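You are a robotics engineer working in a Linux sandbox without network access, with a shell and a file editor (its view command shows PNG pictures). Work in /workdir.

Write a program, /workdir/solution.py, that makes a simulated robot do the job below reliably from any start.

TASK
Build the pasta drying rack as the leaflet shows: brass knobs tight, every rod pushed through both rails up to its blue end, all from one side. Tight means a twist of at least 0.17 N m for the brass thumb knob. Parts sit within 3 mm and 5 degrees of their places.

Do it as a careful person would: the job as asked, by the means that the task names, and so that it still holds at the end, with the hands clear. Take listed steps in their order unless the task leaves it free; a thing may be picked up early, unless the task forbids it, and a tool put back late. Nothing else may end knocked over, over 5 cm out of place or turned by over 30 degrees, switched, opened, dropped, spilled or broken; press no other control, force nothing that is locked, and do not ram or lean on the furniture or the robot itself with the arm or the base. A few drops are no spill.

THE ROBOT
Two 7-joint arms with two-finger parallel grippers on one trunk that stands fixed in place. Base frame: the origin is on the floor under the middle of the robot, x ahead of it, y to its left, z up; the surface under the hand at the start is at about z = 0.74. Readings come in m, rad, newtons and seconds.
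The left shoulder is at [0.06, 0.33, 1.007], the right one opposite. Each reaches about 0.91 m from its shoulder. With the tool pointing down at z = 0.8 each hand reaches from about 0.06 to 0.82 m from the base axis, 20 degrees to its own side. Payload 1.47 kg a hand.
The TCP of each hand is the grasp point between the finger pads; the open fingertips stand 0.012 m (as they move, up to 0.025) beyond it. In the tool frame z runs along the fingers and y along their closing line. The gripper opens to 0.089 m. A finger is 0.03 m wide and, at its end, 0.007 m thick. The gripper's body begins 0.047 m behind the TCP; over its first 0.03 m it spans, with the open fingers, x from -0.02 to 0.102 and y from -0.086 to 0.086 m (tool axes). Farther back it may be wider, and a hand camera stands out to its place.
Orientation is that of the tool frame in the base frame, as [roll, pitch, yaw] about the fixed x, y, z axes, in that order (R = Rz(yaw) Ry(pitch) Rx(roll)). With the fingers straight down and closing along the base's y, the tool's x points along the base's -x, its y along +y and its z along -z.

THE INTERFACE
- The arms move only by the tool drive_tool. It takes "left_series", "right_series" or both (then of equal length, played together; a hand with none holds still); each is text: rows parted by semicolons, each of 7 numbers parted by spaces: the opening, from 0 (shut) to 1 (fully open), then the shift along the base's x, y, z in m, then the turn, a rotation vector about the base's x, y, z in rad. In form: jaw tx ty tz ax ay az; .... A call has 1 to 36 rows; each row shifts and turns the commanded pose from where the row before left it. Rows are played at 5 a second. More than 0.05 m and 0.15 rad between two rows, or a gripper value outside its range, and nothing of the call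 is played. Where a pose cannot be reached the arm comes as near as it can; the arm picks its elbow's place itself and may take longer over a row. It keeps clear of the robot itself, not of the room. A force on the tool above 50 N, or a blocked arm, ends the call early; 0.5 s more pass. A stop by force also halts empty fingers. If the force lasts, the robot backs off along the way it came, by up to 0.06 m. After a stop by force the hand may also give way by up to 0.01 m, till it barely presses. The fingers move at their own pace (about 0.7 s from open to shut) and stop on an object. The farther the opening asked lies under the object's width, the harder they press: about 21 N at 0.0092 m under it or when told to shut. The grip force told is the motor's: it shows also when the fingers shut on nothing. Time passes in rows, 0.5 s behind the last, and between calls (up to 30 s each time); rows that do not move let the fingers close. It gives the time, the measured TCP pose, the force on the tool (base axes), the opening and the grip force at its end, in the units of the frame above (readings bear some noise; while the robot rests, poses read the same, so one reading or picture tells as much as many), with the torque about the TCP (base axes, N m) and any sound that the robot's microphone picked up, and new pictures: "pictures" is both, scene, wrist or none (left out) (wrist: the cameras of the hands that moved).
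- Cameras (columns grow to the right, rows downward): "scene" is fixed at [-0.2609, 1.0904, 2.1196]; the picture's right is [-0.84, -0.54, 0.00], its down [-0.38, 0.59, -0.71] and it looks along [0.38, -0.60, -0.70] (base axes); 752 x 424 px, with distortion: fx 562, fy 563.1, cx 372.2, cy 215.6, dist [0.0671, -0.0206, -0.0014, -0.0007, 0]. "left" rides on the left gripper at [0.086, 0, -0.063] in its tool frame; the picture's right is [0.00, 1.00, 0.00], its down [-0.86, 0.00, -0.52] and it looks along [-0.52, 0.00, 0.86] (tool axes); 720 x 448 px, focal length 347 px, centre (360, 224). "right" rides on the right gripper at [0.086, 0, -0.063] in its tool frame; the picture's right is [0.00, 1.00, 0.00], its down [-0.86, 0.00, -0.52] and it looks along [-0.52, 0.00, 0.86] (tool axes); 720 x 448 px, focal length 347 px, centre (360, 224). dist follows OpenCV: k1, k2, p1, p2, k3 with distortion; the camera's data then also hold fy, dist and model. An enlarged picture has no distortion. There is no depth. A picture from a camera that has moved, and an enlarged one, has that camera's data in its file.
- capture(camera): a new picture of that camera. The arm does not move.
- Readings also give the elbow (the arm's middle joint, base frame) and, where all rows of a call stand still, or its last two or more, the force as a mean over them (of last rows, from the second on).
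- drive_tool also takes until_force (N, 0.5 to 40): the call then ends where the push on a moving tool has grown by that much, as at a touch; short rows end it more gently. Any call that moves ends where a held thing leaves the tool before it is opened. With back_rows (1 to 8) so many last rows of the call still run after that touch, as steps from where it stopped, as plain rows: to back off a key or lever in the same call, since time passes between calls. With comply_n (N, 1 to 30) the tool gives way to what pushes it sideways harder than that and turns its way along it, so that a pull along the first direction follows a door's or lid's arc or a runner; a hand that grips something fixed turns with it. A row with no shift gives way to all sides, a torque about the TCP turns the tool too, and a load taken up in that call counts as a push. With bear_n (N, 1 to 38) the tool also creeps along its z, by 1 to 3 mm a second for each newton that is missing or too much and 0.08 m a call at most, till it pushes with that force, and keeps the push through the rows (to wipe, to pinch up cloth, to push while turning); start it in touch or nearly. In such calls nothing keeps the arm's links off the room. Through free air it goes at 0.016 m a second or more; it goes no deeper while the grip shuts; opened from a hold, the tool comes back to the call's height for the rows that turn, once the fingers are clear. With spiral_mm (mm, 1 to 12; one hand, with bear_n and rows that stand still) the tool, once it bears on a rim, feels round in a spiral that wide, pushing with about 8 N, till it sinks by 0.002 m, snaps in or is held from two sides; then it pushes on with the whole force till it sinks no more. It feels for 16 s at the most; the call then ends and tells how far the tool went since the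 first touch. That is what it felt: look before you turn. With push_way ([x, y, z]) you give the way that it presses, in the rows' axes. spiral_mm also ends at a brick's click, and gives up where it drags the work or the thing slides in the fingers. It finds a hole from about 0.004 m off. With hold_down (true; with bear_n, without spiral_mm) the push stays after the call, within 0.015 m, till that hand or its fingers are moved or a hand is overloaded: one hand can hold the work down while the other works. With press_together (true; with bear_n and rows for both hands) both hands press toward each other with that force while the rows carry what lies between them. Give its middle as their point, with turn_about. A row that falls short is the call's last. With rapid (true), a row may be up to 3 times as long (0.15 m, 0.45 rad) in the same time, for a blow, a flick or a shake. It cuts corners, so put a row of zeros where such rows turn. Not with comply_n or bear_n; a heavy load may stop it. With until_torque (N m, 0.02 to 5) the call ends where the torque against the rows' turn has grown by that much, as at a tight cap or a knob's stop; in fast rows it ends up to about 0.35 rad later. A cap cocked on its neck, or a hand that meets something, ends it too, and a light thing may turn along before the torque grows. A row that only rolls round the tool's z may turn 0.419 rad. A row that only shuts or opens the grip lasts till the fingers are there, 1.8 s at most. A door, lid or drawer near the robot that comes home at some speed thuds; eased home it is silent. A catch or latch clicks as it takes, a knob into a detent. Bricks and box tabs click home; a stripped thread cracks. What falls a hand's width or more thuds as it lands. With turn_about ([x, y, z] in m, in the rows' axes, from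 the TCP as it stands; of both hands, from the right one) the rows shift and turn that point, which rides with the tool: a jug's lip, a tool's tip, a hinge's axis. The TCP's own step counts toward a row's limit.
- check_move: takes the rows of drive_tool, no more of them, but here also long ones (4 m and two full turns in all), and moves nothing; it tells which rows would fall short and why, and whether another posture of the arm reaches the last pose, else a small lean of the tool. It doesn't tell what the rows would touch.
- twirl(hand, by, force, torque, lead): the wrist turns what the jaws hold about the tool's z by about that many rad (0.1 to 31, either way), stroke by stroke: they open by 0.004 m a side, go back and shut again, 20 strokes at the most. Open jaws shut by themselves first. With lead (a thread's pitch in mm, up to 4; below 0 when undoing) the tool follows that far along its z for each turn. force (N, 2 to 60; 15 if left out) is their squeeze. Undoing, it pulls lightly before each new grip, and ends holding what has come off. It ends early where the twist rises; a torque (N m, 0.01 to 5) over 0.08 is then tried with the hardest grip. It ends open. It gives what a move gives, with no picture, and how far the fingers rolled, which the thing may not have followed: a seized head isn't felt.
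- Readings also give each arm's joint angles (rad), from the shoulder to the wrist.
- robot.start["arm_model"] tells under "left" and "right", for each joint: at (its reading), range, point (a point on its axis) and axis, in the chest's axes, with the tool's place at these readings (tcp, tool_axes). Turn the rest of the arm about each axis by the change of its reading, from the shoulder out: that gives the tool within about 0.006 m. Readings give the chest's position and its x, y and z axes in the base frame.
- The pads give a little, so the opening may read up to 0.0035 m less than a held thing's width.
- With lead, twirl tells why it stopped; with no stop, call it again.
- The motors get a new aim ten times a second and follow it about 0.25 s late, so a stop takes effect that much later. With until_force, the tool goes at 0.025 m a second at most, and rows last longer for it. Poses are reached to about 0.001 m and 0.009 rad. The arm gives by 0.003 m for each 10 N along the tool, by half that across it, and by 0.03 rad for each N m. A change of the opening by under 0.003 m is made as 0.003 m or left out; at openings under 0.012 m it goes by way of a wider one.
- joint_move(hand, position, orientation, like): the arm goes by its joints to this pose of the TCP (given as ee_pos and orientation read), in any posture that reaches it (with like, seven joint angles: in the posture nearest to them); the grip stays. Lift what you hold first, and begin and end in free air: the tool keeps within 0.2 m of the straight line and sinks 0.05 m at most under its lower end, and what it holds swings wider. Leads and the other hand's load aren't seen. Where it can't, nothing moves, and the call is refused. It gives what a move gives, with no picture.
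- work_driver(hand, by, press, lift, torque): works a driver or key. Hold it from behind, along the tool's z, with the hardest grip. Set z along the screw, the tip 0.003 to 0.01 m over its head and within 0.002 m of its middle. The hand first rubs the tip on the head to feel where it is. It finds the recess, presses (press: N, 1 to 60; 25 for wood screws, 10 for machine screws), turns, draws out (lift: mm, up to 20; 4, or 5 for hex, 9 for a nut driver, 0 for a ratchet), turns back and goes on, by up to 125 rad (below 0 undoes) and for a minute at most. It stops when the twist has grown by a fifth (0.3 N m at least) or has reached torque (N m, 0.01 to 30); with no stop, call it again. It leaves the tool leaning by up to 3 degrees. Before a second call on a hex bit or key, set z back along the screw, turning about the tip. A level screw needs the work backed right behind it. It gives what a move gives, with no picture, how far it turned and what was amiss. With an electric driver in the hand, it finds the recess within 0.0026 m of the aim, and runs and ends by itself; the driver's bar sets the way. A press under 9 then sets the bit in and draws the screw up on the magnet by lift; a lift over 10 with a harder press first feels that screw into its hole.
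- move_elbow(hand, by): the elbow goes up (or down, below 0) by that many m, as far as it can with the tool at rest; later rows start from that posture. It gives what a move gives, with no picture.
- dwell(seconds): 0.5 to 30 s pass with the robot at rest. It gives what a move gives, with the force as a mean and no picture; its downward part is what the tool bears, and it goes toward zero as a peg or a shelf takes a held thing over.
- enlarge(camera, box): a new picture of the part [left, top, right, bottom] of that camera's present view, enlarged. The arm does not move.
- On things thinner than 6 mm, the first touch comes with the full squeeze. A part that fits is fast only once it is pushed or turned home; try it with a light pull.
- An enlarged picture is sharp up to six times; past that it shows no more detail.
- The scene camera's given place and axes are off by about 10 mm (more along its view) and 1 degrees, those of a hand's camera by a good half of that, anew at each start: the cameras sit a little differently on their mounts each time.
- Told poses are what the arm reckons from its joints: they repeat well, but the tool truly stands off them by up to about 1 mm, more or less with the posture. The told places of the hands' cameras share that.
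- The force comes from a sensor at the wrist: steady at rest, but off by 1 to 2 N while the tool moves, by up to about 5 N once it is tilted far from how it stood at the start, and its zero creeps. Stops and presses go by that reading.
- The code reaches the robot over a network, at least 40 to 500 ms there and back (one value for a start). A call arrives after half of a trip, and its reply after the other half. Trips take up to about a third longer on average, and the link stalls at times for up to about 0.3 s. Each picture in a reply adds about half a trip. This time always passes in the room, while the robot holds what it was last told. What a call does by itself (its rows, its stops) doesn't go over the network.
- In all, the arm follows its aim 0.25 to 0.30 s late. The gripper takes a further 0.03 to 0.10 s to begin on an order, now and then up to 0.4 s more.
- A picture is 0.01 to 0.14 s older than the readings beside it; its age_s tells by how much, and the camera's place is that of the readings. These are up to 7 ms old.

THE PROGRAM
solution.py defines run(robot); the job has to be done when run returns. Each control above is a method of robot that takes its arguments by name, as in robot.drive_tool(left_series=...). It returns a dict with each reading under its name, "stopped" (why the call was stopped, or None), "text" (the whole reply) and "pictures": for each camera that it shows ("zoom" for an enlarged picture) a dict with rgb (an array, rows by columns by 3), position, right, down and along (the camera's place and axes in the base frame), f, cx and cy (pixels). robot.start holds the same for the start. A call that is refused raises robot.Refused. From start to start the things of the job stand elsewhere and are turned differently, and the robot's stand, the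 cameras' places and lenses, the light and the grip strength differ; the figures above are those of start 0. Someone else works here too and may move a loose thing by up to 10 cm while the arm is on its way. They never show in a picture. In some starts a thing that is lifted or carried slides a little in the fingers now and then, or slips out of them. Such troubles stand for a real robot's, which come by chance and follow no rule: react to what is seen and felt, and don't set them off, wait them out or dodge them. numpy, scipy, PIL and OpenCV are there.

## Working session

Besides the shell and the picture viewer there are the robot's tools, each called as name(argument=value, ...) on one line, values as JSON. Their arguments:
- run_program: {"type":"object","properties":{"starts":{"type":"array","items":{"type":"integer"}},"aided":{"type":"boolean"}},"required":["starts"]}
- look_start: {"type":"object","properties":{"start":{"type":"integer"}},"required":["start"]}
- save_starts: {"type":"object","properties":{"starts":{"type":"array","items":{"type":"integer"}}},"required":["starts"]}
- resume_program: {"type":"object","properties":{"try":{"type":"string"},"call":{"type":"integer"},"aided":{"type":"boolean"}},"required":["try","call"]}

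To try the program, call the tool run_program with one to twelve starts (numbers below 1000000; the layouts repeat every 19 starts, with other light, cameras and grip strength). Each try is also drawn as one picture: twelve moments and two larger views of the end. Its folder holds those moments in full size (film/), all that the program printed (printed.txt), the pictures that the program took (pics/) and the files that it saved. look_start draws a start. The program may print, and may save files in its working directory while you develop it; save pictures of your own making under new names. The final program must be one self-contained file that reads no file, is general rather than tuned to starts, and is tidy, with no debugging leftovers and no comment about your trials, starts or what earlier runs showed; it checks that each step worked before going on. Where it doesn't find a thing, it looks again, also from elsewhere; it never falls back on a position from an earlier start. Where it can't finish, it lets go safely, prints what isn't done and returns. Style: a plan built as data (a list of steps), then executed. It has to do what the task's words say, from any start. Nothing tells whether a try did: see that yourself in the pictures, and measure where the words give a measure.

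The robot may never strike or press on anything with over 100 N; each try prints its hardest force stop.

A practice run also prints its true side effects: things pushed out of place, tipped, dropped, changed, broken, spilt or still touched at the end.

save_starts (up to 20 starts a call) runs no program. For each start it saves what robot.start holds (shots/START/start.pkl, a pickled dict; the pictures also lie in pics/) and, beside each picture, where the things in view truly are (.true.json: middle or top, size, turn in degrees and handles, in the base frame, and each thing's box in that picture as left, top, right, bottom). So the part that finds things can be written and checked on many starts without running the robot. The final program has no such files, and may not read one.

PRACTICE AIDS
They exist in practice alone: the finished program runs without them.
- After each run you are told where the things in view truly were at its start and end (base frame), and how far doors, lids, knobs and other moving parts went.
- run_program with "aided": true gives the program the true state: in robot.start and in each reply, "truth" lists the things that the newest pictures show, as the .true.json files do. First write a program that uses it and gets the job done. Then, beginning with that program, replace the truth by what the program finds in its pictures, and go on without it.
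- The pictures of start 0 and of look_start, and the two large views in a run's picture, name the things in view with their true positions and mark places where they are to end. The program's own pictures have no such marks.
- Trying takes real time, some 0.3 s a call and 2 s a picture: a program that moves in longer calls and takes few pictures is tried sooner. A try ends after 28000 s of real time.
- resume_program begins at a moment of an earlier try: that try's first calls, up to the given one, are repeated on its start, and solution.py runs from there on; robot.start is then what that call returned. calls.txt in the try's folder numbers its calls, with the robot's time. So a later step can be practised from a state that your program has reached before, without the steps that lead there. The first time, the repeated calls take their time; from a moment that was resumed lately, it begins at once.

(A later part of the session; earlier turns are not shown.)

```bash
cd /workdir; sed -n 300,350p src/e_build.py; cat src/a_geometry.py src/b_arm.py
```

```text
                if arm.effort(tool) >= least:
                    continue
                ends = [tool, tool @ shift(z=-thing.part.standoff), lead(pose) @ grasp.pose]
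                cost = sum(map(arm.effort, ends)) + 2 * abs(tool[2, 1])
                if cost >= least or clearance(*arm.body(ends, opening), [TABLE]).min() < 0.001:
                    continue
                route = [tool @ shift(z=-back) for back in (0, 0.015, 0.03, 0.05, 0.075, 0.1, 0.13)]
                room = clearance(*arm.body(route, opening), others).min()
                cost += (max(0, 0.012 - room) / 0.004) ** 2
                cost += 4 * sum(distance(tool, other) < 0.01 and angle(tool, other) < 8 for other in self.tried)
                if room > -0.0005 and cost < least:
                    least, found[arm, grasp] = cost, (cost, pose)
        return found

    def bare_spot(self, part, y):
        """A place on the table, near that y, with room for a part."""
        room = np.minimum(self.bare, clearance(GRID[:, :, None] + (0, 0, TABLE_TOP), 0, self.rack()[:1]))
        score = np.minimum(room, 0.05 + part.solids[0].half.max()) - 0.1 * np.linalg.norm(GRID - (0.5, y, 0), axis=-1)
        return GRID.reshape(-1, 3)[np.argmax(score), :2]

    def stopovers(self, part):
        """Poses in which a part could be let go on the bare table."""
        spheres = part_spheres(Thing(part, np.eye(4)))[:, :3]
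        for y in (-0.3, 0, 0.3):
            spot = shift(*self.bare_spot(part, y), TABLE_TOP + 0.004)
            for rest, yaw in product(part.rests[-1][1], range(0, 360, 30)):
                pose = spot @ turn(z=yaw) @ shift(*-Thing(part, rest).middle()[:2]) @ rest
                if sample(self.bare, (place(pose, spheres) - GRID[0, 0])[None, :, :2] / CELL).min() > 0.025:
                    yield pose

    def plan_hold(self, things, job):
        """The easiest way to take one of these things to its seat; failing that, to a stopover on the way there."""
        strays = [thing for thing in things if thing.stray]
        if 0 < len(strays) < len(things):       # they may lie in the way
            with suppress(Mishap):
                return self.plan_hold(strays, job)
        part, stopovers = job[0], None
        goal = self.seat(job, part.leave)
        puts = self.grips(Thing(part, goal), self.obstacles(job), lambda pose: pose @ shift(*part.hover))
        picks = {thing: puts if job in self.mounted else self.grips(thing, self.obstacles(thing)) for thing in things}
        onward = {(arm, grasp): Put(cost, pose, twist=inverse(goal) @ pose)
                  for (arm, grasp), (cost, pose) in puts.items() if grasp.mounts}
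        for _ in range(3):
            options = [(cost + onward[key].cost + handicap(*key, part), key, thing, pose)
                       for thing, grips in picks.items() for key, (cost, pose) in grips.items() if key in onward]
            if options:
                _, (arm, grasp), thing, thing.pose = min(options, key=lambda option: option[0])
                put = onward[arm, grasp]
                self.tried += [thing.pose @ grasp.pose, put.pose @ grasp.pose]
                return Hold(arm, grasp, thing, put)
            stopovers = stopovers or [self.grips(Thing(part, pose), self.obstacles()) for pose in self.stopovers(part)]
"""Builds the pasta drying rack: legs, rails, brass knobs and rods, in the leaflet's order.

The hands' cameras are first calibrated on the base. Parts are spotted by colour and located by fitting the edges
of their known shapes to the pictures. Each part is measured again in the fingers before its seat, pushed home by
feel and checked. After a mishap the hands let go, the table is surveyed anew and the step is repeated.
The steps are listed in PLAN, at the end of the file.

All poses are 4 x 4 matrices in the robot's base frame, lengths are in metres and angles in degrees.
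"""
from contextlib import suppress
from dataclasses import dataclass
from functools import cache, cached_property, partial
from itertools import product

import cv2
import numpy as np
from scipy.spatial.transform import Rotation


# ---------------------------------------------------------------- poses

def frame(rotation, origin=(0, 0, 0)):
    pose = np.eye(4)
    pose[:3, :3], pose[:3, 3] = rotation, origin
    return pose


def shift(x=0.0, y=0.0, z=0.0):
    return frame(np.eye(3), (x, y, z))


def turn(x=0.0, y=0.0, z=0.0):
    return frame(cv2.Rodrigues(np.radians([x, y, z]))[0])


def nudge(six):
    """A small motion: a shift in millimetres and a rotation vector in degrees."""
    return shift(*np.asarray(six[:3]) / 1000) @ turn(*six[3:6])


def inverse(pose):
    return frame(pose[:3, :3].T, -pose[:3, :3].T @ pose[:3, 3])


def place(pose, points):
    return np.asarray(points, float) @ pose[:3, :3].T + pose[:3, 3]


def origin(pose):
    return pose[:3, 3]


def heading(pose):
    return np.degrees(np.arctan2(pose[1, 0], pose[0, 0]))


def rotation_vector(pose):
    return Rotation.from_matrix(pose[:3, :3]).as_rotvec()


def distance(a, b):
    return np.linalg.norm(origin(a) - origin(b))


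def angle(a, b):
    return np.degrees(np.linalg.norm(rotation_vector(inverse(a) @ b)))


def wrap(degrees):
    return (degrees + 180) % 360 - 180


def unit(vectors):
    return vectors / np.maximum(np.linalg.norm(vectors, axis=-1, keepdims=True), 1e-12)


def raised(pose, height):
    return shift(z=height - pose[2, 3]) @ pose


FINGERS_DOWN = turn(y=180)


def tool_pose(position, yaw, tilt=0.0):
    """Fingers down, the camera's side facing yaw + 180; a positive tilt swings the fingers toward that side."""
    return shift(*position) @ turn(z=yaw) @ turn(y=tilt) @ FINGERS_DOWN


def split_pose(pose):
    """A tool pose as position, lean from the vertical (a level rotation vector) and yaw."""
    axis = np.cross((0, 0, -1), pose[:3, 2])
    lean = unit(axis) * np.degrees(np.arctan2(np.linalg.norm(axis), -pose[2, 2]))
    return origin(pose), lean, heading(turn(*-lean) @ pose @ FINGERS_DOWN)


class Mishap(Exception):
    """A step did not go as it should; the step is tried again."""


class Slip(Mishap):
    """A part has left the fingers."""


class Lack(Mishap):
    """No part of the kind that is needed has been found."""

# ---------------------------------------------------------------- arms

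FULL_OPENING = 0.0889
CAMERA_MOUNT = shift(0.086, 0, -0.063) @ turn(y=-31.2) @ turn(z=90)
FINGERTIP = 0.0235      # beyond the TCP, with the fingers nearly shut
TOUCH = 4.5             # N
WRIST_LENGTH, WRIST_OFFSET = 0.247, 0.076
EASY_STRETCH, GOOD_STRETCH, FULL_STRETCH = 0.60, 0.628, 0.643     # from the shoulder to the wrist
EASY_FOLD, FULL_FOLD = 0.22, 0.16
WORKING_POSTURE = [0.3, 0.0, 0.0, 1.8, 0.0, 1.5, 0.3]


class Arm:
    """One arm: keeps track of the commanded pose, turns poses into rows and takes pictures."""

    def __init__(self, robot, side):
        self.robot, self.side = robot, side
        self.sign = 1 if side == "left" else -1
        self.shoulder = np.array([0.06, 0.33 * self.sign, robot.start["chest position"][2]])
        self.rest = tool_pose((0.36, 0.42 * self.sign, 1.09), 180)
        self.reply = robot.start
        self.mount = self.told_mount(robot.start["pictures"][side])
        self.correction = np.eye(4)     # from the camera's told pose to its true one
        self.table_chroma = None
        self.offsets = []
        self.first_view = self.view_from(robot.start["pictures"][side])
        self.aim = self.pose()
        self.opening = self.reading("finger_gap")
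        self.load = None        # the thing in the fingers, in the tool frame

    def reading(self, name):
        return np.array(self.reply[f"{self.side}_{name}"])

    def read_pose(self):
        return frame(Rotation.from_euler("xyz", self.reading("orientation")).as_matrix(), self.reading("ee_pos"))

    def pose(self):
        """The measured tool pose, freed of the readings' steady offset from the camera's data."""
        offset, read = np.median(self.offsets[-15:], axis=0), self.read_pose()
        return frame(Rotation.from_rotvec(offset[3:]).as_matrix() @ read[:3, :3], origin(read) + offset[:3])

    def told_mount(self, picture):
        """Where the camera's data put it on the hand; that may be ahead of its usual place or behind it."""
        ahead = (picture["position"] - origin(self.read_pose() @ CAMERA_MOUNT)) @ picture["along"]
        return CAMERA_MOUNT @ shift(z=ahead if abs(ahead) > 0.002 else 0)

    def winding(self):
        """How far the shoulder or the forearm has wandered from the working posture, in radians."""
        return np.abs(self.reading("joint angles")[[0, 4]]).max()

    def carried(self):
        return [Thing(self.load.part, self.pose() @ self.load.pose)] if self.load else []

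    def view_from(self, picture):
        view, read = View(picture, self), self.read_pose()
        self.offsets.append(np.r_[origin(view.tool) - origin(read), rotation_vector(view.tool @ inverse(read))])
        return view

    # What the arm can reach.

    def bearing(self, position):
        x, y, _ = position - self.shoulder
        return np.degrees(np.arctan2(y, x))

    def facing(self, position, roll, tilt=0.0):
        return tool_pose(position, self.bearing(position) + 180 + roll, tilt)

    def roll(self, pose):
        """How far the last joint stands from the middle of its range."""
        position, _, yaw = split_pose(pose)
        return wrap(yaw - self.bearing(position) - 180)

    def wrist(self, pose):
        flange = place(pose, (0, 0, -WRIST_LENGTH))
        inward = self.shoulder - flange
        return flange + WRIST_OFFSET * unit(inward - (inward @ pose[:3, 2]) * pose[:3, 2])

    def stretch(self, pose):
        return np.linalg.norm(self.wrist(pose) - self.shoulder)

    def effort(self, pose):
        stretch = self.stretch(pose)
        if not FULL_FOLD < stretch < FULL_STRETCH or pose[2, 2] > 0.1 or abs(roll := self.roll(pose)) > 150:
            return np.inf
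        strain = max(0, stretch - EASY_STRETCH, (EASY_FOLD - stretch) / 2)
        return (strain / 0.022) ** 2 + 0.5 * (roll / 90) ** 4 + stretch / 3

    def within_reach(self, pose):
        """The pose, moved toward the shoulder or away from it as far as is needed."""
        for _ in range(100):
            way = np.sign(np.clip(self.stretch(pose), FULL_FOLD, GOOD_STRETCH) - self.stretch(pose))
            if not way:
                break
            pose = shift(*unit((origin(pose) - self.shoulder) * (1, 1, 0)) * 0.004 * way) @ pose
        return pose

    def body(self, poses, opening):
        """The middles and radii of the spheres that stand for hand, load and wrist at each of these poses."""
        spheres = np.vstack([hand_spheres(round(float(opening), 3)), *([part_spheres(self.load)] if self.load else [])])
        points = [np.vstack([place(pose, spheres[:, :3]), self.wrist(pose)]) for pose in poses]
        return np.array(points), np.r_[spheres[:, 3], 0.065]

    # Moving.

    def between(self, start, goal, step=0.048):
        """Poses from start to goal, one a row, that keep the last joint within its range."""
        (p0, lean0, _), (p1, lean1, _) = split_pose(start), split_pose(goal)
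        yaw0, yaw1 = (self.bearing(origin(end)) + 180 + self.roll(end) for end in (start, goal))
        swing = np.hypot(yaw1 - yaw0, np.linalg.norm(lean1 - lean0))
        count = int(max(np.linalg.norm(p1 - p0) / step, swing / 7.5)) + 1
        return [shift(*p0 + s * (p1 - p0)) @ turn(*lean0 + s * (lean1 - lean0))
                @ tool_pose((0, 0, 0), yaw0 + s * (yaw1 - yaw0)) for s in np.arange(1, count + 1) / count]

    def along(self, route, step):
        return [pose for ends in zip(route, route[1:]) for pose in self.between(*ends, step)]

    def take(self, reply, touch=False):
        """Takes in the reply to a move; tells whether an expected touch ended it."""
        self.reply = reply
        stopped = reply.get("stopped")
        if stopped or "out of reach" in reply["text"]:
            self.aim = self.pose()
        if self.load and self.reading("finger_gap") < 0.003 or "left the tool" in str(stopped):
            raise Slip("the part slipped out of the fingers")
        if "out of reach" in reply["text"]:
            raise Mishap(f"the {self.side} hand can't reach its aim")
        if stopped and not touch:
            raise Mishap(f"the {self.side} hand was stopped: {stopped}")
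        return bool(stopped)

    def play(self, poses, openings=None, pictures="none", **options):
        """Plays one row for each pose; tells whether a touch ended the move."""
        openings, touch = openings or [self.opening] * len(poses), bool(options)
        for first in range(0, len(poses), 36):
            rows = []
            for pose, self.opening in zip(poses[first:first + 36], openings[first:]):
                step = np.round(origin(pose) - origin(self.aim), 4)
                twist = np.round(rotation_vector(pose @ inverse(self.aim)), 3)
                self.aim = frame((turn(*np.degrees(twist)) @ self.aim)[:3, :3], origin(self.aim) + step)
                rows.append(" ".join(f"{v:.4f}" for v in (min(1, self.opening / FULL_OPENING), *step, *twist)))
            options[f"{self.side}_series"] = "; ".join(rows)
            reply = self.robot.drive_tool(pictures=pictures if first + 36 >= len(poses) else "none", **options)
            if self.take(reply, touch):
                return True
        return False

    def go(self, *route, step=0.048):
        poses, start = [], self.aim
        for goal in route:
            poses += self.between(start, goal, step) + [goal]
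            start = goal
        self.play(poses[:-1])

    def feel(self, route, force):
        """Moves slowly along the route; tells whether it met that force on the way."""
        return self.play(self.along([self.aim, *route], 0.025), until_force=force)

    def push(self, pose, way, start, end):
        """Moves from start to end before the pose, slowly near both, till a touch; gives how far short it stays."""
        shorts = [short for i, short in enumerate(np.linspace(start, end, 2 + int((start - end) / 0.002)))
                  if short > start - 0.011 or short < end + 0.028 or i % 10 == 0]
        self.feel([shift(*-short * way) @ pose for short in shorts], TOUCH)
        return (origin(pose) - origin(self.pose())) @ way

    def feel_for_hole(self):
        self.play([self.aim] * 2, bear_n=8, spiral_mm=4, push_way=[0, 0, -1])
        self.aim = self.pose()

    def back_off(self, length):
        self.go(self.within_reach(self.aim @ shift(z=-length)), step=0.025)

    def twirl(self, radians, torque):
        """Turns what lies between the fingers; tells whether it met that torque."""
        self.reply = self.robot.twirl(hand=self.side, by=radians, force=20, torque=torque, lead=THREAD_PITCH * 1000)
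        self.aim, self.opening = self.pose(), self.reading("finger_gap")
        return "torque" in str(self.reply["stopped"])

    def set_fingers(self, opening):
        self.play([self.aim], [opening])

    def take_posture(self, pose):
        offset = np.median(self.offsets[-15:], axis=0)
        rotation = Rotation.from_rotvec(-offset[3:]) * Rotation.from_matrix(pose[:3, :3])
        reply = self.robot.joint_move(hand=self.side, position=list(origin(pose) - offset[:3]),
                                      orientation=list(rotation.as_euler("xyz")), like=WORKING_POSTURE)
        self.aim = pose
        self.take(reply)

    # Looking.

    def look(self):
        self.play([self.aim] * 2, pictures="wrist")
        return self.view_from(self.reply["pictures"][self.side])

    def zoom(self, view, points, margin=12):
        """An enlarged picture of the part of the present view that shows these points."""
        pixels = view.project(points)
        half = np.maximum(np.ptp(pixels, axis=0) / 2 + margin, 40)
        middle = (pixels.min(axis=0) + pixels.max(axis=0)) / 2
        low, high = np.clip(middle - half, 0, view.size - 60), np.clip(middle + half, 60, view.size)
        reply = self.robot.enlarge(camera=self.side, box=[int(v) for v in (*low, *high)])
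        return View(reply["pictures"]["zoom"], self)

    def viewpoint(self, target, reach, attitude, row=170):
        """The tool pose, turned like attitude, that shows the target from that far in that row of the picture."""
        rotation = frame(attitude[:3, :3])
        seen_at = place(rotation @ self.mount @ self.correction, unit(np.array([0, row - 224, 347.0])) * reach)
        return self.within_reach(shift(*np.asarray(target) - seen_at) @ rotation)
```

```bash
cd /workdir; cat src/b_shapes.py src/c_parts.py; cat src/z_dev.py
```

```text
# ---------------------------------------------------------------- shapes

CUBE = np.array(list(product((-1, 1), repeat=3)))


class Solid:
    """A box or, with more sides, a cylinder about the given axis that fills that box."""

    def __init__(self, middle, size, axis=2, sides=4):
        self.middle, self.half, self.sharp = np.array(middle, float), np.array(size) / 2, sides == 4
        self.along, first, second = np.roll(np.eye(3), -axis, axis=0)
        angles = np.arange(sides) * 2 * np.pi / sides
        self.normals = np.outer(np.cos(angles), first) + np.outer(np.sin(angles), second)
        self.slabs = np.vstack([self.along, self.normals[:sides // 2]])

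    def edges(self):
        """Points along the edges: position, direction, the normals of the two faces, and whether the edge is sharp."""
        end, lines = self.along * self.half, []
        pairs = self.normals + np.roll(self.normals, 1, axis=0)
        corners = self.half * (pairs if self.sharp else unit(pairs))
        for i, normal in enumerate(self.normals):
            corner, following = corners[i], corners[(i + 1) % len(corners)]
            lines += [(corner - end, corner + end, self.normals[i - 1], normal)]
            lines += [(corner + s * end, following + s * end, s * self.along, normal) for s in (-1, 1)]
        rows = []
        for a, b, one, other in lines:
            count = 1 + int(min(np.linalg.norm(b - a) / 0.0035, 6 + np.linalg.norm(b - a) / 0.008))
            rows += [(*self.middle + a + (b - a) * (i + 1) / (count + 1), *unit(b - a), *one, *other, self.sharp)
                     for i in range(count)]
        return np.array(rows)

    def blocks(self, eye, points, margin):
        """Which sight lines from the eye to the points pass through it, grown by the margin."""
        half = np.linalg.norm(self.slabs * self.half, axis=1) + margin
        start, way = self.slabs @ (eye - self.middle), (points - eye) @ self.slabs.T + 1e-9
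        low, high = (-half - start) / way, (half - start) / way
        enters, leaves = np.minimum(low, high).max(axis=-1), np.maximum(low, high).min(axis=-1)
        return (enters < np.minimum(leaves, 1)) & (leaves > 0)

    def gap(self, points):
        return np.linalg.norm(np.maximum(np.abs(points - self.middle) - self.half, 0), axis=-1)


def cylinder(start, end, diameter, axis=2):
    along = np.eye(3)[axis]
    size = along * (end - start) + (1 - along) * diameter
    return Solid(along * (start + end) / 2, size, axis, sides=24 if diameter > 0.008 else 12)


def ring(middle, normal, diameter, count=10):
    """A circle on a face, in the form of Solid.edges."""
    angles = np.arange(count) * 2 * np.pi / count
    outward = np.outer(np.cos(angles), np.roll(normal, 1)) + np.outer(np.sin(angles), np.roll(normal, 2))
    return np.array([(*middle + way * diameter / 2, *np.cross(normal, way), *normal, *normal, True) for way in outward])


def stripe(start, end, normal, count=4):
    """A straight edge on a face, in the form of Solid.edges."""
    points = np.linspace(start, end, count + 2)[1:-1]
    return np.array([(*point, *unit(np.subtract(end, start)), *normal, *normal, True) for point in points])


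def square(middle, side):
    corners = middle + side / 2 * np.array([(1, 1, 0), (1, -1, 0), (-1, -1, 0), (-1, 1, 0)])
    return np.vstack([stripe(corners[i - 1], corners[i], (0, 0, 1)) for i in range(4)])

# ---------------------------------------------------------------- the parts

def pinch(x, z, tilt, yaw=0):
    """The pose of a tilted tool with the lowest corner of its nearly shut fingers at (x, 0, z)."""
    return tool_pose((x, 0, z), yaw, tilt) @ shift(x=np.copysign(0.015, tilt), z=-FINGERTIP)


def rim_pinch(z, tilt):
    """The more a hand leans, the nearer to the low corner of its fingertips it holds a knob."""
    return pinch(np.copysign(max(0.006, 0.015 - 0.0004 * abs(tilt)) - 0.004 * (abs(tilt) > 50), tilt), z, tilt)


# Colours as lowest hue, highest hue, least saturation and deepest crease of shadow.
GREEN, BRASS, BLUE = (-170, -108, 0.1, 9), (-105, -68, 0.36, 9), (70, 170, 0.3, 9)
PALE_WOOD, LIT_WOOD, RED_WOOD = (-100, -46, 0.16, 9), (-100, -46, 0.16, 0.08), (-46, -5, 0.2, 9)


@dataclass(eq=False)
class Grasp:
    pose: np.ndarray            # of the tool, in the part's frame
    width: float
    cost: float
    mounts: bool = True         # or serves only to lay the part down another way


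@dataclass(eq=False, repr=False)
class Part:
    name: str
    solids: list
    marks: list = ()
    count: int = 1
    rests: list = ()            # (patches seen from above: colour, height, x, length, width; poses that look so)
    grasps: list = ()
    turns: list = ()            # turns under which it looks the same
    standoff: float = 0.04      # from where the hand looks at it to where it grips
    slide: tuple = ()           # how it may shift in the fingers: level and down in mm, and its pitch
    tip: tuple = (0, 0, 0)      # the end that goes ahead
    tail: tuple = (0, 0, 0)     # where it is pressed home
    way: tuple = (0, 0, -1)     # in which it goes home
    hover: tuple = ()           # from its seat to where it is lined up
    entry: float = 0.0          # from the first touch to its seat
    leave: float = 0.0          # how far before its seat the fingers leave it, to press on its tail
    search: list = ()           # how its aim is varied, try by try
    slack: float = 0.005        # how far short of its seat it may seem when it is home

    @cached_property
    def edges(self):
        return np.vstack([solid.edges() for solid in self.solids] + list(self.marks))


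TABLE_TOP, BASE_TOP = 0.74, 0.768
SOCKET_X, SOCKET_Y, ROD_PITCH = 0.128, 0.085, 0.032
CORNERS = [(1, -1), (1, 1), (-1, -1), (-1, 1)]
THREAD_LENGTH, THREAD_PITCH = 0.0058, 0.001     # what is left to screw once a knob sits on its stud

BASE = Part("base", [Solid((0, 0, -0.014), (0.30, 0.22, 0.028))],
            marks=[square((x * SOCKET_X, y * SOCKET_Y, 0), 0.0145) for x, y in CORNERS],
            rests=[([(PALE_WOOD, 0.028, 0, 0.30, 0.22)], [shift(z=0.028)])])
STAND = Part("leg stand", [Solid((0, 0, 0.0125), (0.242, 0.032, 0.025))])
CRADLE = Part("rod cradle", [Solid((0, y, 0.0085), (0.28, 0.013, 0.017)) for y in (-0.068, 0.068)])


def around(step):
    """Offsets for a search: twice straight on, then to each side."""
    return step * np.array([(0, 0), (0, 0), (0, 1), (0, -1), (1, 0), (-1, 0), (1, 1), (-1, -1)])


LYING = shift(0.07, 0, 0.009) @ turn(y=90)
LEG = Part(
    "leg", [Solid((0, 0, -0.0625), (0.0177, 0.0177, 0.125)), Solid((0, 0, -0.134), (0.014, 0.014, 0.018)),
            cylinder(0, 0.036, 0.0058)], count=4, marks=[ring((0, 0, 0.037), (0, 0, 1), 0.0043)],
    rests=[([(PALE_WOOD, z, 0, 0.018, 0.018) for z in (0.05, 0.095, 0.14)], [shift(z=0.149)]),
           ([(LIT_WOOD, 0.016, 0, 0.14, 0.018)], [LYING, turn(z=180) @ LYING])],
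    grasps=[Grasp(tool_pose((0, 0, -0.005), 0, tilt), 0.018, tilt / 15) for tilt in range(0, 50, 10)]
    + [Grasp(inverse(LYING) @ pinch(0.02, 0.002, tilt, yaw), 0.018, 20, mounts=tilt < 0 if yaw else tilt > 45)
       for yaw in (0, 180) for tilt in (-35, -25, 0, 30, 50, 60)],
    turns=[turn(z=a) for a in range(0, 360, 90)], standoff=0.075, slide=(1, 10, 2),
    tip=(0, 0, -0.135), tail=(0, 0, 0.037), hover=(0, 0, 0.058), entry=0.018,
    search=[shift(x, y) for x, y in around(0.002)])

RAIL = Part(
    "rail", [Solid((0, 0, 0), (0.286, 0.01785, 0.026))], count=2,
    marks=[ring((x, 0, s * 0.013), (0, 0, s), 0.0084) for x in (-0.128, 0.128) for s in (-1, 1)]
    + [ring((i * 0.032, s * 0.009, 0), (0, s, 0), 0.012) for i in range(-3, 4) for s in (-1, 1)],
    rests=[([(RED_WOOD, 0.026, 0, 0.286, 0.018)], [shift(z=0.013)]),
           ([(RED_WOOD, 0.018, 0, 0.286, 0.026)], [shift(z=0.009) @ turn(x=90)])],
    grasps=[Grasp(pinch(x + 0.015 - 0.0004 * tilt, -0.009, tilt), 0.018, tilt / 15 + abs(x) / 0.02)
            for x in (0, -0.015, 0.015, -0.03, 0.03) for tilt in (0, 10, 20, 30)]
    + [Grasp(turn(x=side) @ pinch(0.015 - 0.0004 * tilt, -0.007, tilt), 0.026, 20 + tilt / 15)
       for side in (-90, 90) for tilt in (0, 25)],
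    turns=[turn(z=a) for a in (0, 180)], standoff=0.05, slide=(0.1, 5, 3),
    tip=(-0.128, 0, 0), tail=(0, 0, 0.013), hover=(0, 0, 0.067), entry=0.037,
    search=[shift(x, y) for x, y in around(0.0023)])

ON_RIM, FLIPPED = shift(0.007, 0, 0.012) @ turn(y=90), turn(y=180)
KNOB = Part(
    "knob", [cylinder(-0.0098, -0.0008, 0.024), cylinder(-0.014, -0.0098, 0.012)], count=4,
    marks=[ring((0, 0, 0), (0, 0, 1), 0.0226, 24), ring((0, 0, 0), (0, 0, 1), 0.008),
           ring((0, 0, -0.014), (0, 0, -1), 0.008)],
    rests=[([(BRASS, 0.012, 0, 0.022, 0.022)], [shift(z=0.014), FLIPPED, ON_RIM])],
    grasps=[
        # As it is laid out, hub down.
        *[Grasp(rim_pinch(-0.011, tilt), 0.024, abs(tilt) / 10, mounts=tilt >= 0)
          for tilt in (-35, -20, 0, 10, 20, 30, 40, 55)],
        *[Grasp(pinch(x, -0.011, 0), 0.024, 4) for x in (0.007, 0.023)],
        # Hub up.
        *[Grasp(FLIPPED @ rim_pinch(0.0015, tilt), 0.024, 20, mounts=False) for tilt in (-35, -20, 0, 30, 45)],
        *[Grasp(FLIPPED @ pinch(x, 0.0015, tilt), 0.024, cost, mounts=False)
          for x, tilt, cost in ((0.007, 0, 24), (0.023, 0, 24), (-0.002, 65, 20))],
        # On its rim: across the rim or by the faces.
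        Grasp(inverse(ON_RIM) @ pinch(0.017, 0.0015, -25, 180), 0.024, 20),
        *[Grasp(inverse(ON_RIM) @ turn(z=yaw) @ pinch(x, 0.002, tilt), width, 20 + abs(tilt) / 10, mounts=False)
          for yaw, width in ((0, 0.024), (90, 0.014), (180, 0.024), (270, 0.014))
          for x, tilt in ((0.002, -50), (-0.005, -25), (0.015, 0), (0.005, 25), (-0.002, 50))]],
    turns=[turn(z=a) for a in range(0, 360, 15)], slide=(0.7, 4, 4),
    tip=(0, 0, -0.01), hover=(0.016, 0, 0.028), entry=0.0055, slack=0.0026,
    search=[shift(x, y) for x, y in around(0.0013)])

ROD = Part(
    "rod", [cylinder(0, 0.206, 0.0102, axis=0), cylinder(-0.0127, 0, 0.0162, axis=0),
            cylinder(0.206, 0.212, 0.007, axis=0)], count=7, marks=[ring((-0.016, 0, 0), (-1, 0, 0), 0.0112, 16)],
    rests=[([(BLUE, z, -0.0085, 0.017, 0.016), (PALE_WOOD, z, 0.106, 0.212, 0.01)], [shift(z=z) @ turn(y=dip)])
           for z, dip in ((0.019, 0), (0.008, 0.8))],
    grasps=[Grasp(pinch(-0.0122, depth, -25), 0.016, cost) for depth, cost in ((-0.0086, 0), (-0.0063, 3))]
    + [Grasp(pinch(0.095, -0.0048, tilt, yaw), 0.01, 20, mounts=False) for tilt in (0, 30) for yaw in (0, 180)],
    turns=[turn(x=a) for a in (-30, -15, 0, 15, 30)], standoff=0.05, slide=(1, 3, 3),
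    tip=(0.2, 0, 0), tail=(-0.016, 0, 0), way=(1, 0, 0), hover=(-0.232, 0.016, 0.005), entry=0.212, leave=0.022,
    slack=0.008, search=[turn(y=y - 0.25, z=z) for y, z in around(0.9)])

LOOSE_PARTS = (ROD, LEG, RAIL, KNOB)


def seat(part, slot):
    """Where a part belongs, in the frame of the base's top."""
    if part is RAIL:
        return shift(0, slot * SOCKET_Y, 0.138)
    if part is ROD:
        return shift(slot * ROD_PITCH, -SOCKET_Y - 0.009, 0.138) @ turn(z=90)
    return shift(slot[0] * SOCKET_X, slot[1] * SOCKET_Y, 0.125 if part is LEG else 0.165)


@dataclass(eq=False)
class Thing:
    part: Part
    pose: np.ndarray
    stray: bool = False         # it may not rest as it was laid out

    def middle(self):
        return place(self.pose, self.part.solids[0].middle)


TABLE = Thing(Part("table", [Solid((0, 0, -0.05), (3, 3, 0.1))]), shift(z=TABLE_TOP))


def shortfall(thing, goal):
    """How far a thing still has to go along its way home."""
    return -place(inverse(goal), origin(thing.pose)) @ thing.part.way


def holder(part, things):
    """The stand or the cradle, under the row of things that it holds."""
    row = np.array(sorted(tuple(thing.middle()) for thing in things))
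    x, y, _ = row[-1] - row[0]
    return Thing(part, shift(*row.mean(axis=0)[:2], TABLE_TOP) @ turn(z=np.degrees(np.arctan2(y, x))))


@cache
def hand_spheres(opening):
    """The gripper and its camera as spheres (x, y, z, radius) in the tool frame."""
    body = [(0, 0, z, 0.048) for z in (-0.125, -0.17, -0.215, -0.26)]
    body += [(0, y, -0.074, 0.027) for y in (-0.025, 0.025)] + [(-0.04, 0, -0.1, 0.02)]
    camera = [(0.089, 0, -0.083, 0.021), (0.055, 0, -0.11, 0.018)]
    finger = [(x, y, z, 0.0035) for x in (-0.012, -0.004, 0.004, 0.012) for y, z in ((0.0035, 0.02), (0.0095, 0.009))]
    finger += [(x, 0.0063, z, 0.0063) for x in (-0.009, 0, 0.009) for z in (0.006, -0.005, -0.016)]
    finger += [(0, 0.013, -0.031, 0.013), (0, 0.028, -0.044, 0.011), (0, 0.042, -0.053, 0.011)]
    both = [(x, side * (opening / 2 + y), z, radius) for side in (-1, 1) for x, y, z, radius in finger]
    return np.array(body + camera + both)


def part_spheres(thing):
    """The thing as spheres (x, y, z, radius) along the middle of its solids."""
    spheres = []
    for solid in thing.part.solids:
        half = solid.half
        line = np.outer(np.linspace(-1, 1, 2 + int(half.max() / 0.0075)), (half == half.max()) * (half - half.min()))
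        spheres += [(*point, half.min()) for point in place(thing.pose, solid.middle + line)]
    return np.array(spheres)


def clearance(points, radii, things):
    """The least distance of each set of spheres from these things."""
    least = np.full(points.shape[:-2], np.inf)
    for thing in things:
        local = place(inverse(thing.pose), points)
        for solid in thing.part.solids:
            least = np.minimum(least, (solid.gap(local) - radii).min(axis=-1))
    return least



# ================================================================ development logging
import pickle, sys as _sys, time as _time, traceback as _tb
np.set_printoptions(precision=4, suppress=True, linewidth=200)
TIME_LIMIT = 2200; MAX_TROUBLES = 12
class Dev:
    out = None; robot = None; builder = None; step = ''; fits = []; troubles = 0
def note(*a): Dev.out.write(' '.join(str(x) for x in a) + '\n')
def print(*a):
    note('PRINT', *a); Dev.troubles += 1
    if Dev.troubles > MAX_TROUBLES: raise SystemError('too many troubles')
def _six(P): return np.r_[origin(P) * 1000, np.degrees(rotation_vector(P))].round(1)
class Recorder:
    def __init__(s, robot):
        s.robot = robot; s.start = robot.start; s.Refused = robot.Refused; s.calls = 0; s.time = 0
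        s.log = [dict(name='start', reply=s.strip(robot.start))]; s.truth = robot.start.get('truth')
    def strip(s, r):
        r = dict(r); r['pictures'] = {k: {a: b for a, b in p.items() if a != 'rgb'} for k, p in (r.get('pictures') or {}).items()}; return r
    def __getattr__(s, name):
        def call(**kw):
            if s.time > TIME_LIMIT: raise SystemError('time limit')
            try: r = getattr(s.robot, name)(**kw)
            except s.Refused as e:
                s.log.append(dict(name=name, kw=kw, reply={}, refused=str(e))); raise
            s.calls += 1; s.time = r.get('time', s.time)
            s.log.append(dict(name=name, kw=kw, reply=s.strip(r), wall=_time.time(), tag=Dev.step))
            if r.get('pictures') and name != 'enlarge': s.truth = r.get('truth')
            extra = [l for l in r['text'].split('\n') if l and not l.startswith(('time', 'left_', 'right_', 'chest', 'fingers rolled', 'strokes', 'stops so far', 'hardest press')) and 'joints allow' not in l and 'force on the tool changed' not in l]
            if extra and name in ('drive_tool', 'joint_move', 'twirl'): note('     call', s.calls, 't', s.time, r.get('fingers rolled', ''), [e[:150] for e in extra])
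            return r
        return call
    def save(s): pickle.dump(s.log, open('log.pkl', 'wb')); pickle.dump(Dev.fits, open('fits.pkl', 'wb'))
def _true(thing):
    """truth minus belief, mm"""
    T = Dev.robot.truth or []
    c = place(thing.pose, {LEG: (0, 0, -.053), KNOB: (0, 0, -.007), ROD: (.0975, 0, 0), RAIL: (0, 0, 0), BASE: (0, 0, -.014)}[thing.part])
    t = min((t for t in T if thing.part.name in t['name']), key=lambda t: np.linalg.norm(t['centre'] - c), default=None)
    if t is None or np.linalg.norm(t['centre'] - c) > .15: return '-'
    return f"{((t['centre'] - c) * 1000).round(1)} tilt {t['tilt']:.0f}"
_vinit = View.__init__
def _view(self, picture, arm): _vinit(self, picture, arm); self.call = Dev.robot.calls; self.gap = float(arm.reading('finger_gap'))
View.__init__ = _view
_fit = fit
def fit(things, views, others, spread, pivot=None):
    motion, share = _fit(things, views, others, spread, pivot)
    f = _sys._getframe(1); who = f.f_back.f_code.co_name if f.f_code.co_name == 'locate' else f.f_code.co_name
    if who not in ('<genexpr>', '<listcomp>', 'find', 'rate'):
        Dev.fits.append(dict(who=who, step=Dev.step, things=[(t.part.name, t.pose) for t in things], others=[(t.part.name, t.pose) for t in others], views=[(v.call, v.arm.side, v.gap) for v in views], mount=views[0].arm.mount, correction=views[0].arm.correction, spread=np.array(spread), pivot=pivot, motion=motion, share=share, call=Dev.robot.calls))
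        P = shift(*origin(things[0].pose)) if pivot is None else pivot
        note(f'   c{Dev.robot.calls} {who} {things[0].part.name} {share:.2f}' + ' LOW' * int(share < FOUND + .1), _six(inverse(P) @ motion @ P), 'true', _true(Thing(things[0].part, motion @ things[0].pose)) if who != 'sight_seat' else '')
    return motion, share
_find = find
def find(part, views, others, count, *a):
    t = _time.process_time(); F = _find(part, views, others, count, *a)
    note('   find', part.name, len(F), 'of', count, f'{_time.process_time() - t:.0f}s', [f.middle().round(3).tolist() for f in F]); return F
_cal = calibrate
def calibrate(arm, base, views):
    r = _cal(arm, base, views); note('   cal', arm.side, round(r, 2), _six(arm.correction), _true(base), 'ahead', _six(inverse(CAMERA_MOUNT) @ arm.mount)[2]); return r
def _wrap(name, before=None, after=None):
    f = getattr(Builder, name)
    def g(self, *a):
        if before: before(self, *a)
        r = f(self, *a)
        if after: after(self, r, *a)
        return r
    setattr(Builder, name, g)
def _step(b, step, *d):
    Dev.builder = b; Dev.step = step.__name__ + ' ' + ' '.join(str(getattr(x, 'name', x)) for x in d); note('===', Dev.step, 't', Dev.robot.time, 'call', Dev.robot.calls)
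    if Dev.robot.calls: Dev.robot.save()
_wrap('attempt', _step)
def _hold(b, h, things, job):
    put = h.put.pose @ h.grasp.pose
    note('   hold', h.arm.side, h.thing.middle().round(3), 'grasp', job[0].grasps.index(h.grasp), 'lean', split_pose(h.tool())[1].round()[:2], split_pose(put)[1].round()[:2], 'roll', round(h.arm.roll(h.tool())), round(h.arm.roll(put)), 'stretch', round(h.arm.stretch(h.tool()), 2), round(h.arm.stretch(put), 2), *(['STOPOVER', _six(h.put.pose)] if h.put.twist is None else []))
_wrap('plan_hold', after=_hold)
_wrap('push', after=lambda b, r, arm, job, goal: note('   push', job[0].name, 'home' if r else 'MISSED', _six(inverse(goal) @ arm.carried()[0].pose), 'touch' if arm.reply['stopped'] else 'free', arm.reading('contact_force').round(1)))
_wrap('press', lambda b, arm, job, goal: setattr(Dev, 'short', b.mounted[job]), lambda b, r, arm, job, goal: note('   press', job[0].name, round(Dev.short * 1000, 1), '->', round(r * 1000, 1)))
_wrap('draw_out', after=lambda b, r, *a: r or note('   STUCK'))
_wrap('put_down', after=lambda b, r, arm, pose: note('   put_down', _six(pose), 'c', Dev.robot.calls))
_ffh = Arm.feel_for_hole
def _f(arm):
    p = arm.pose(); t = Dev.robot.time; _ffh(arm); note('   SPIRAL', ((origin(arm.pose()) - origin(p)) * 1000).round(1), round(Dev.robot.time - t, 1), 's stopped:', arm.reply['stopped'], arm.reading('contact_force'), [l for l in arm.reply['text'].split('\n') if not l.startswith(('left_', 'right_', 'chest', 'time'))])
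Arm.feel_for_hole = _f
_wrap('examine', after=lambda b, r, things: note('   examine', things[0].part.name, len(things), things[0].middle().round(3), 'c', Dev.robot.calls, f'{r[0]:.2f}', r[1].middle().round(3), 'axes', r[1].pose[2, :3].round(2), 'true', _true(r[1])))
_wrap('survey', after=lambda b, r: note('   surveyed t', Dev.robot.time, 'missing', [b.missing(p) for p in LOOSE_PARTS], 'strays', [(t.part.name, t.middle().round(3)) for t in b.loose if t.stray]))
_wrap('measure', after=lambda b, r, job, view: note('   short', job[0].name, job[1], round(b.mounted[job] * 1000, 1)))
_wrap('pull_needed', after=lambda b, r: note('   pull', round(r, 3)))
_wrap('let_go', lambda b: note('   TRUTH', [(t['name'][-4:], t['centre'], t['yaw'], t['tilt']) for t in Dev.robot.truth or []]))
_run = run
def run(robot):
    Dev.out = open('out.txt', 'w', buffering=1); Dev.robot = Recorder(robot)
    try: _run(Dev.robot)
    except Exception: note(_tb.format_exc())
    note('END t', Dev.robot.time, 'calls', Dev.robot.calls); Dev.robot.save()
```

```bash
cd /workdir; ls runs/021_start136 runs/021_start136/film dev; cat runs/021_start136/printed.txt; ls runs/021_start136/pics | wc -l; tail -5 runs/021_start136/calls.txt | cut -c1-300
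```

```text
dev:
cal0.py
cal1.py
calls.py
data.py
drops.py
e1.py
e2.py
e3.py
e4.py
e5.py
e6.py
e7.py
ed.py
explib.py
fake.py
leaf.py
leaf2.py
meas.py
q.py
reach.py
replay.py
show_fits.py
slips.py
t10.py
t11.py
t12.py
t13.py
t14.py
t15.py
t16.py
t17.py
t18.py
t2.py
t20.py
t21.py
t22.py
t23.py
t24.py
t25.py
t26.py
t27.py
t28.py
t29.py
t3.py
t30.py
t31.py
t32.py
t33.py
t34.py
t35.py
t36.py
t37.py
t38.py
t39.py
t4.py
t40.py
t41.py
t42.py
t43.py
t44.py
t45.py
t46.py
t47.py
t48.py
t49.py
t5.py
t50.py
t51.py
t6.py
t7.py
t8.py
t9.py
t_cal.py
t_col.py
t_col2.py
t_det.py
t_lens.py
v0.py
verify.py
x_drop.py
x_inject.py

runs/021_start136:
calls.txt
film
film.png
pics
printed.txt
solution.py

runs/021_start136/film:
00_0s.png
01_36s.png
02_71s.png
03_126s.png
04_184s.png
05_263s.png
06_381s.png
07_530s.png
08_726s.png
09_905s.png
10_1064s.png
11_1221s.png
The rack is built.
212
454 1212.1 s drive_tool
455 1213.5 s drive_tool
456 1216.2 s drive_tool
457 1217.5 s drive_tool
458 1220.8 s drive_tool
```

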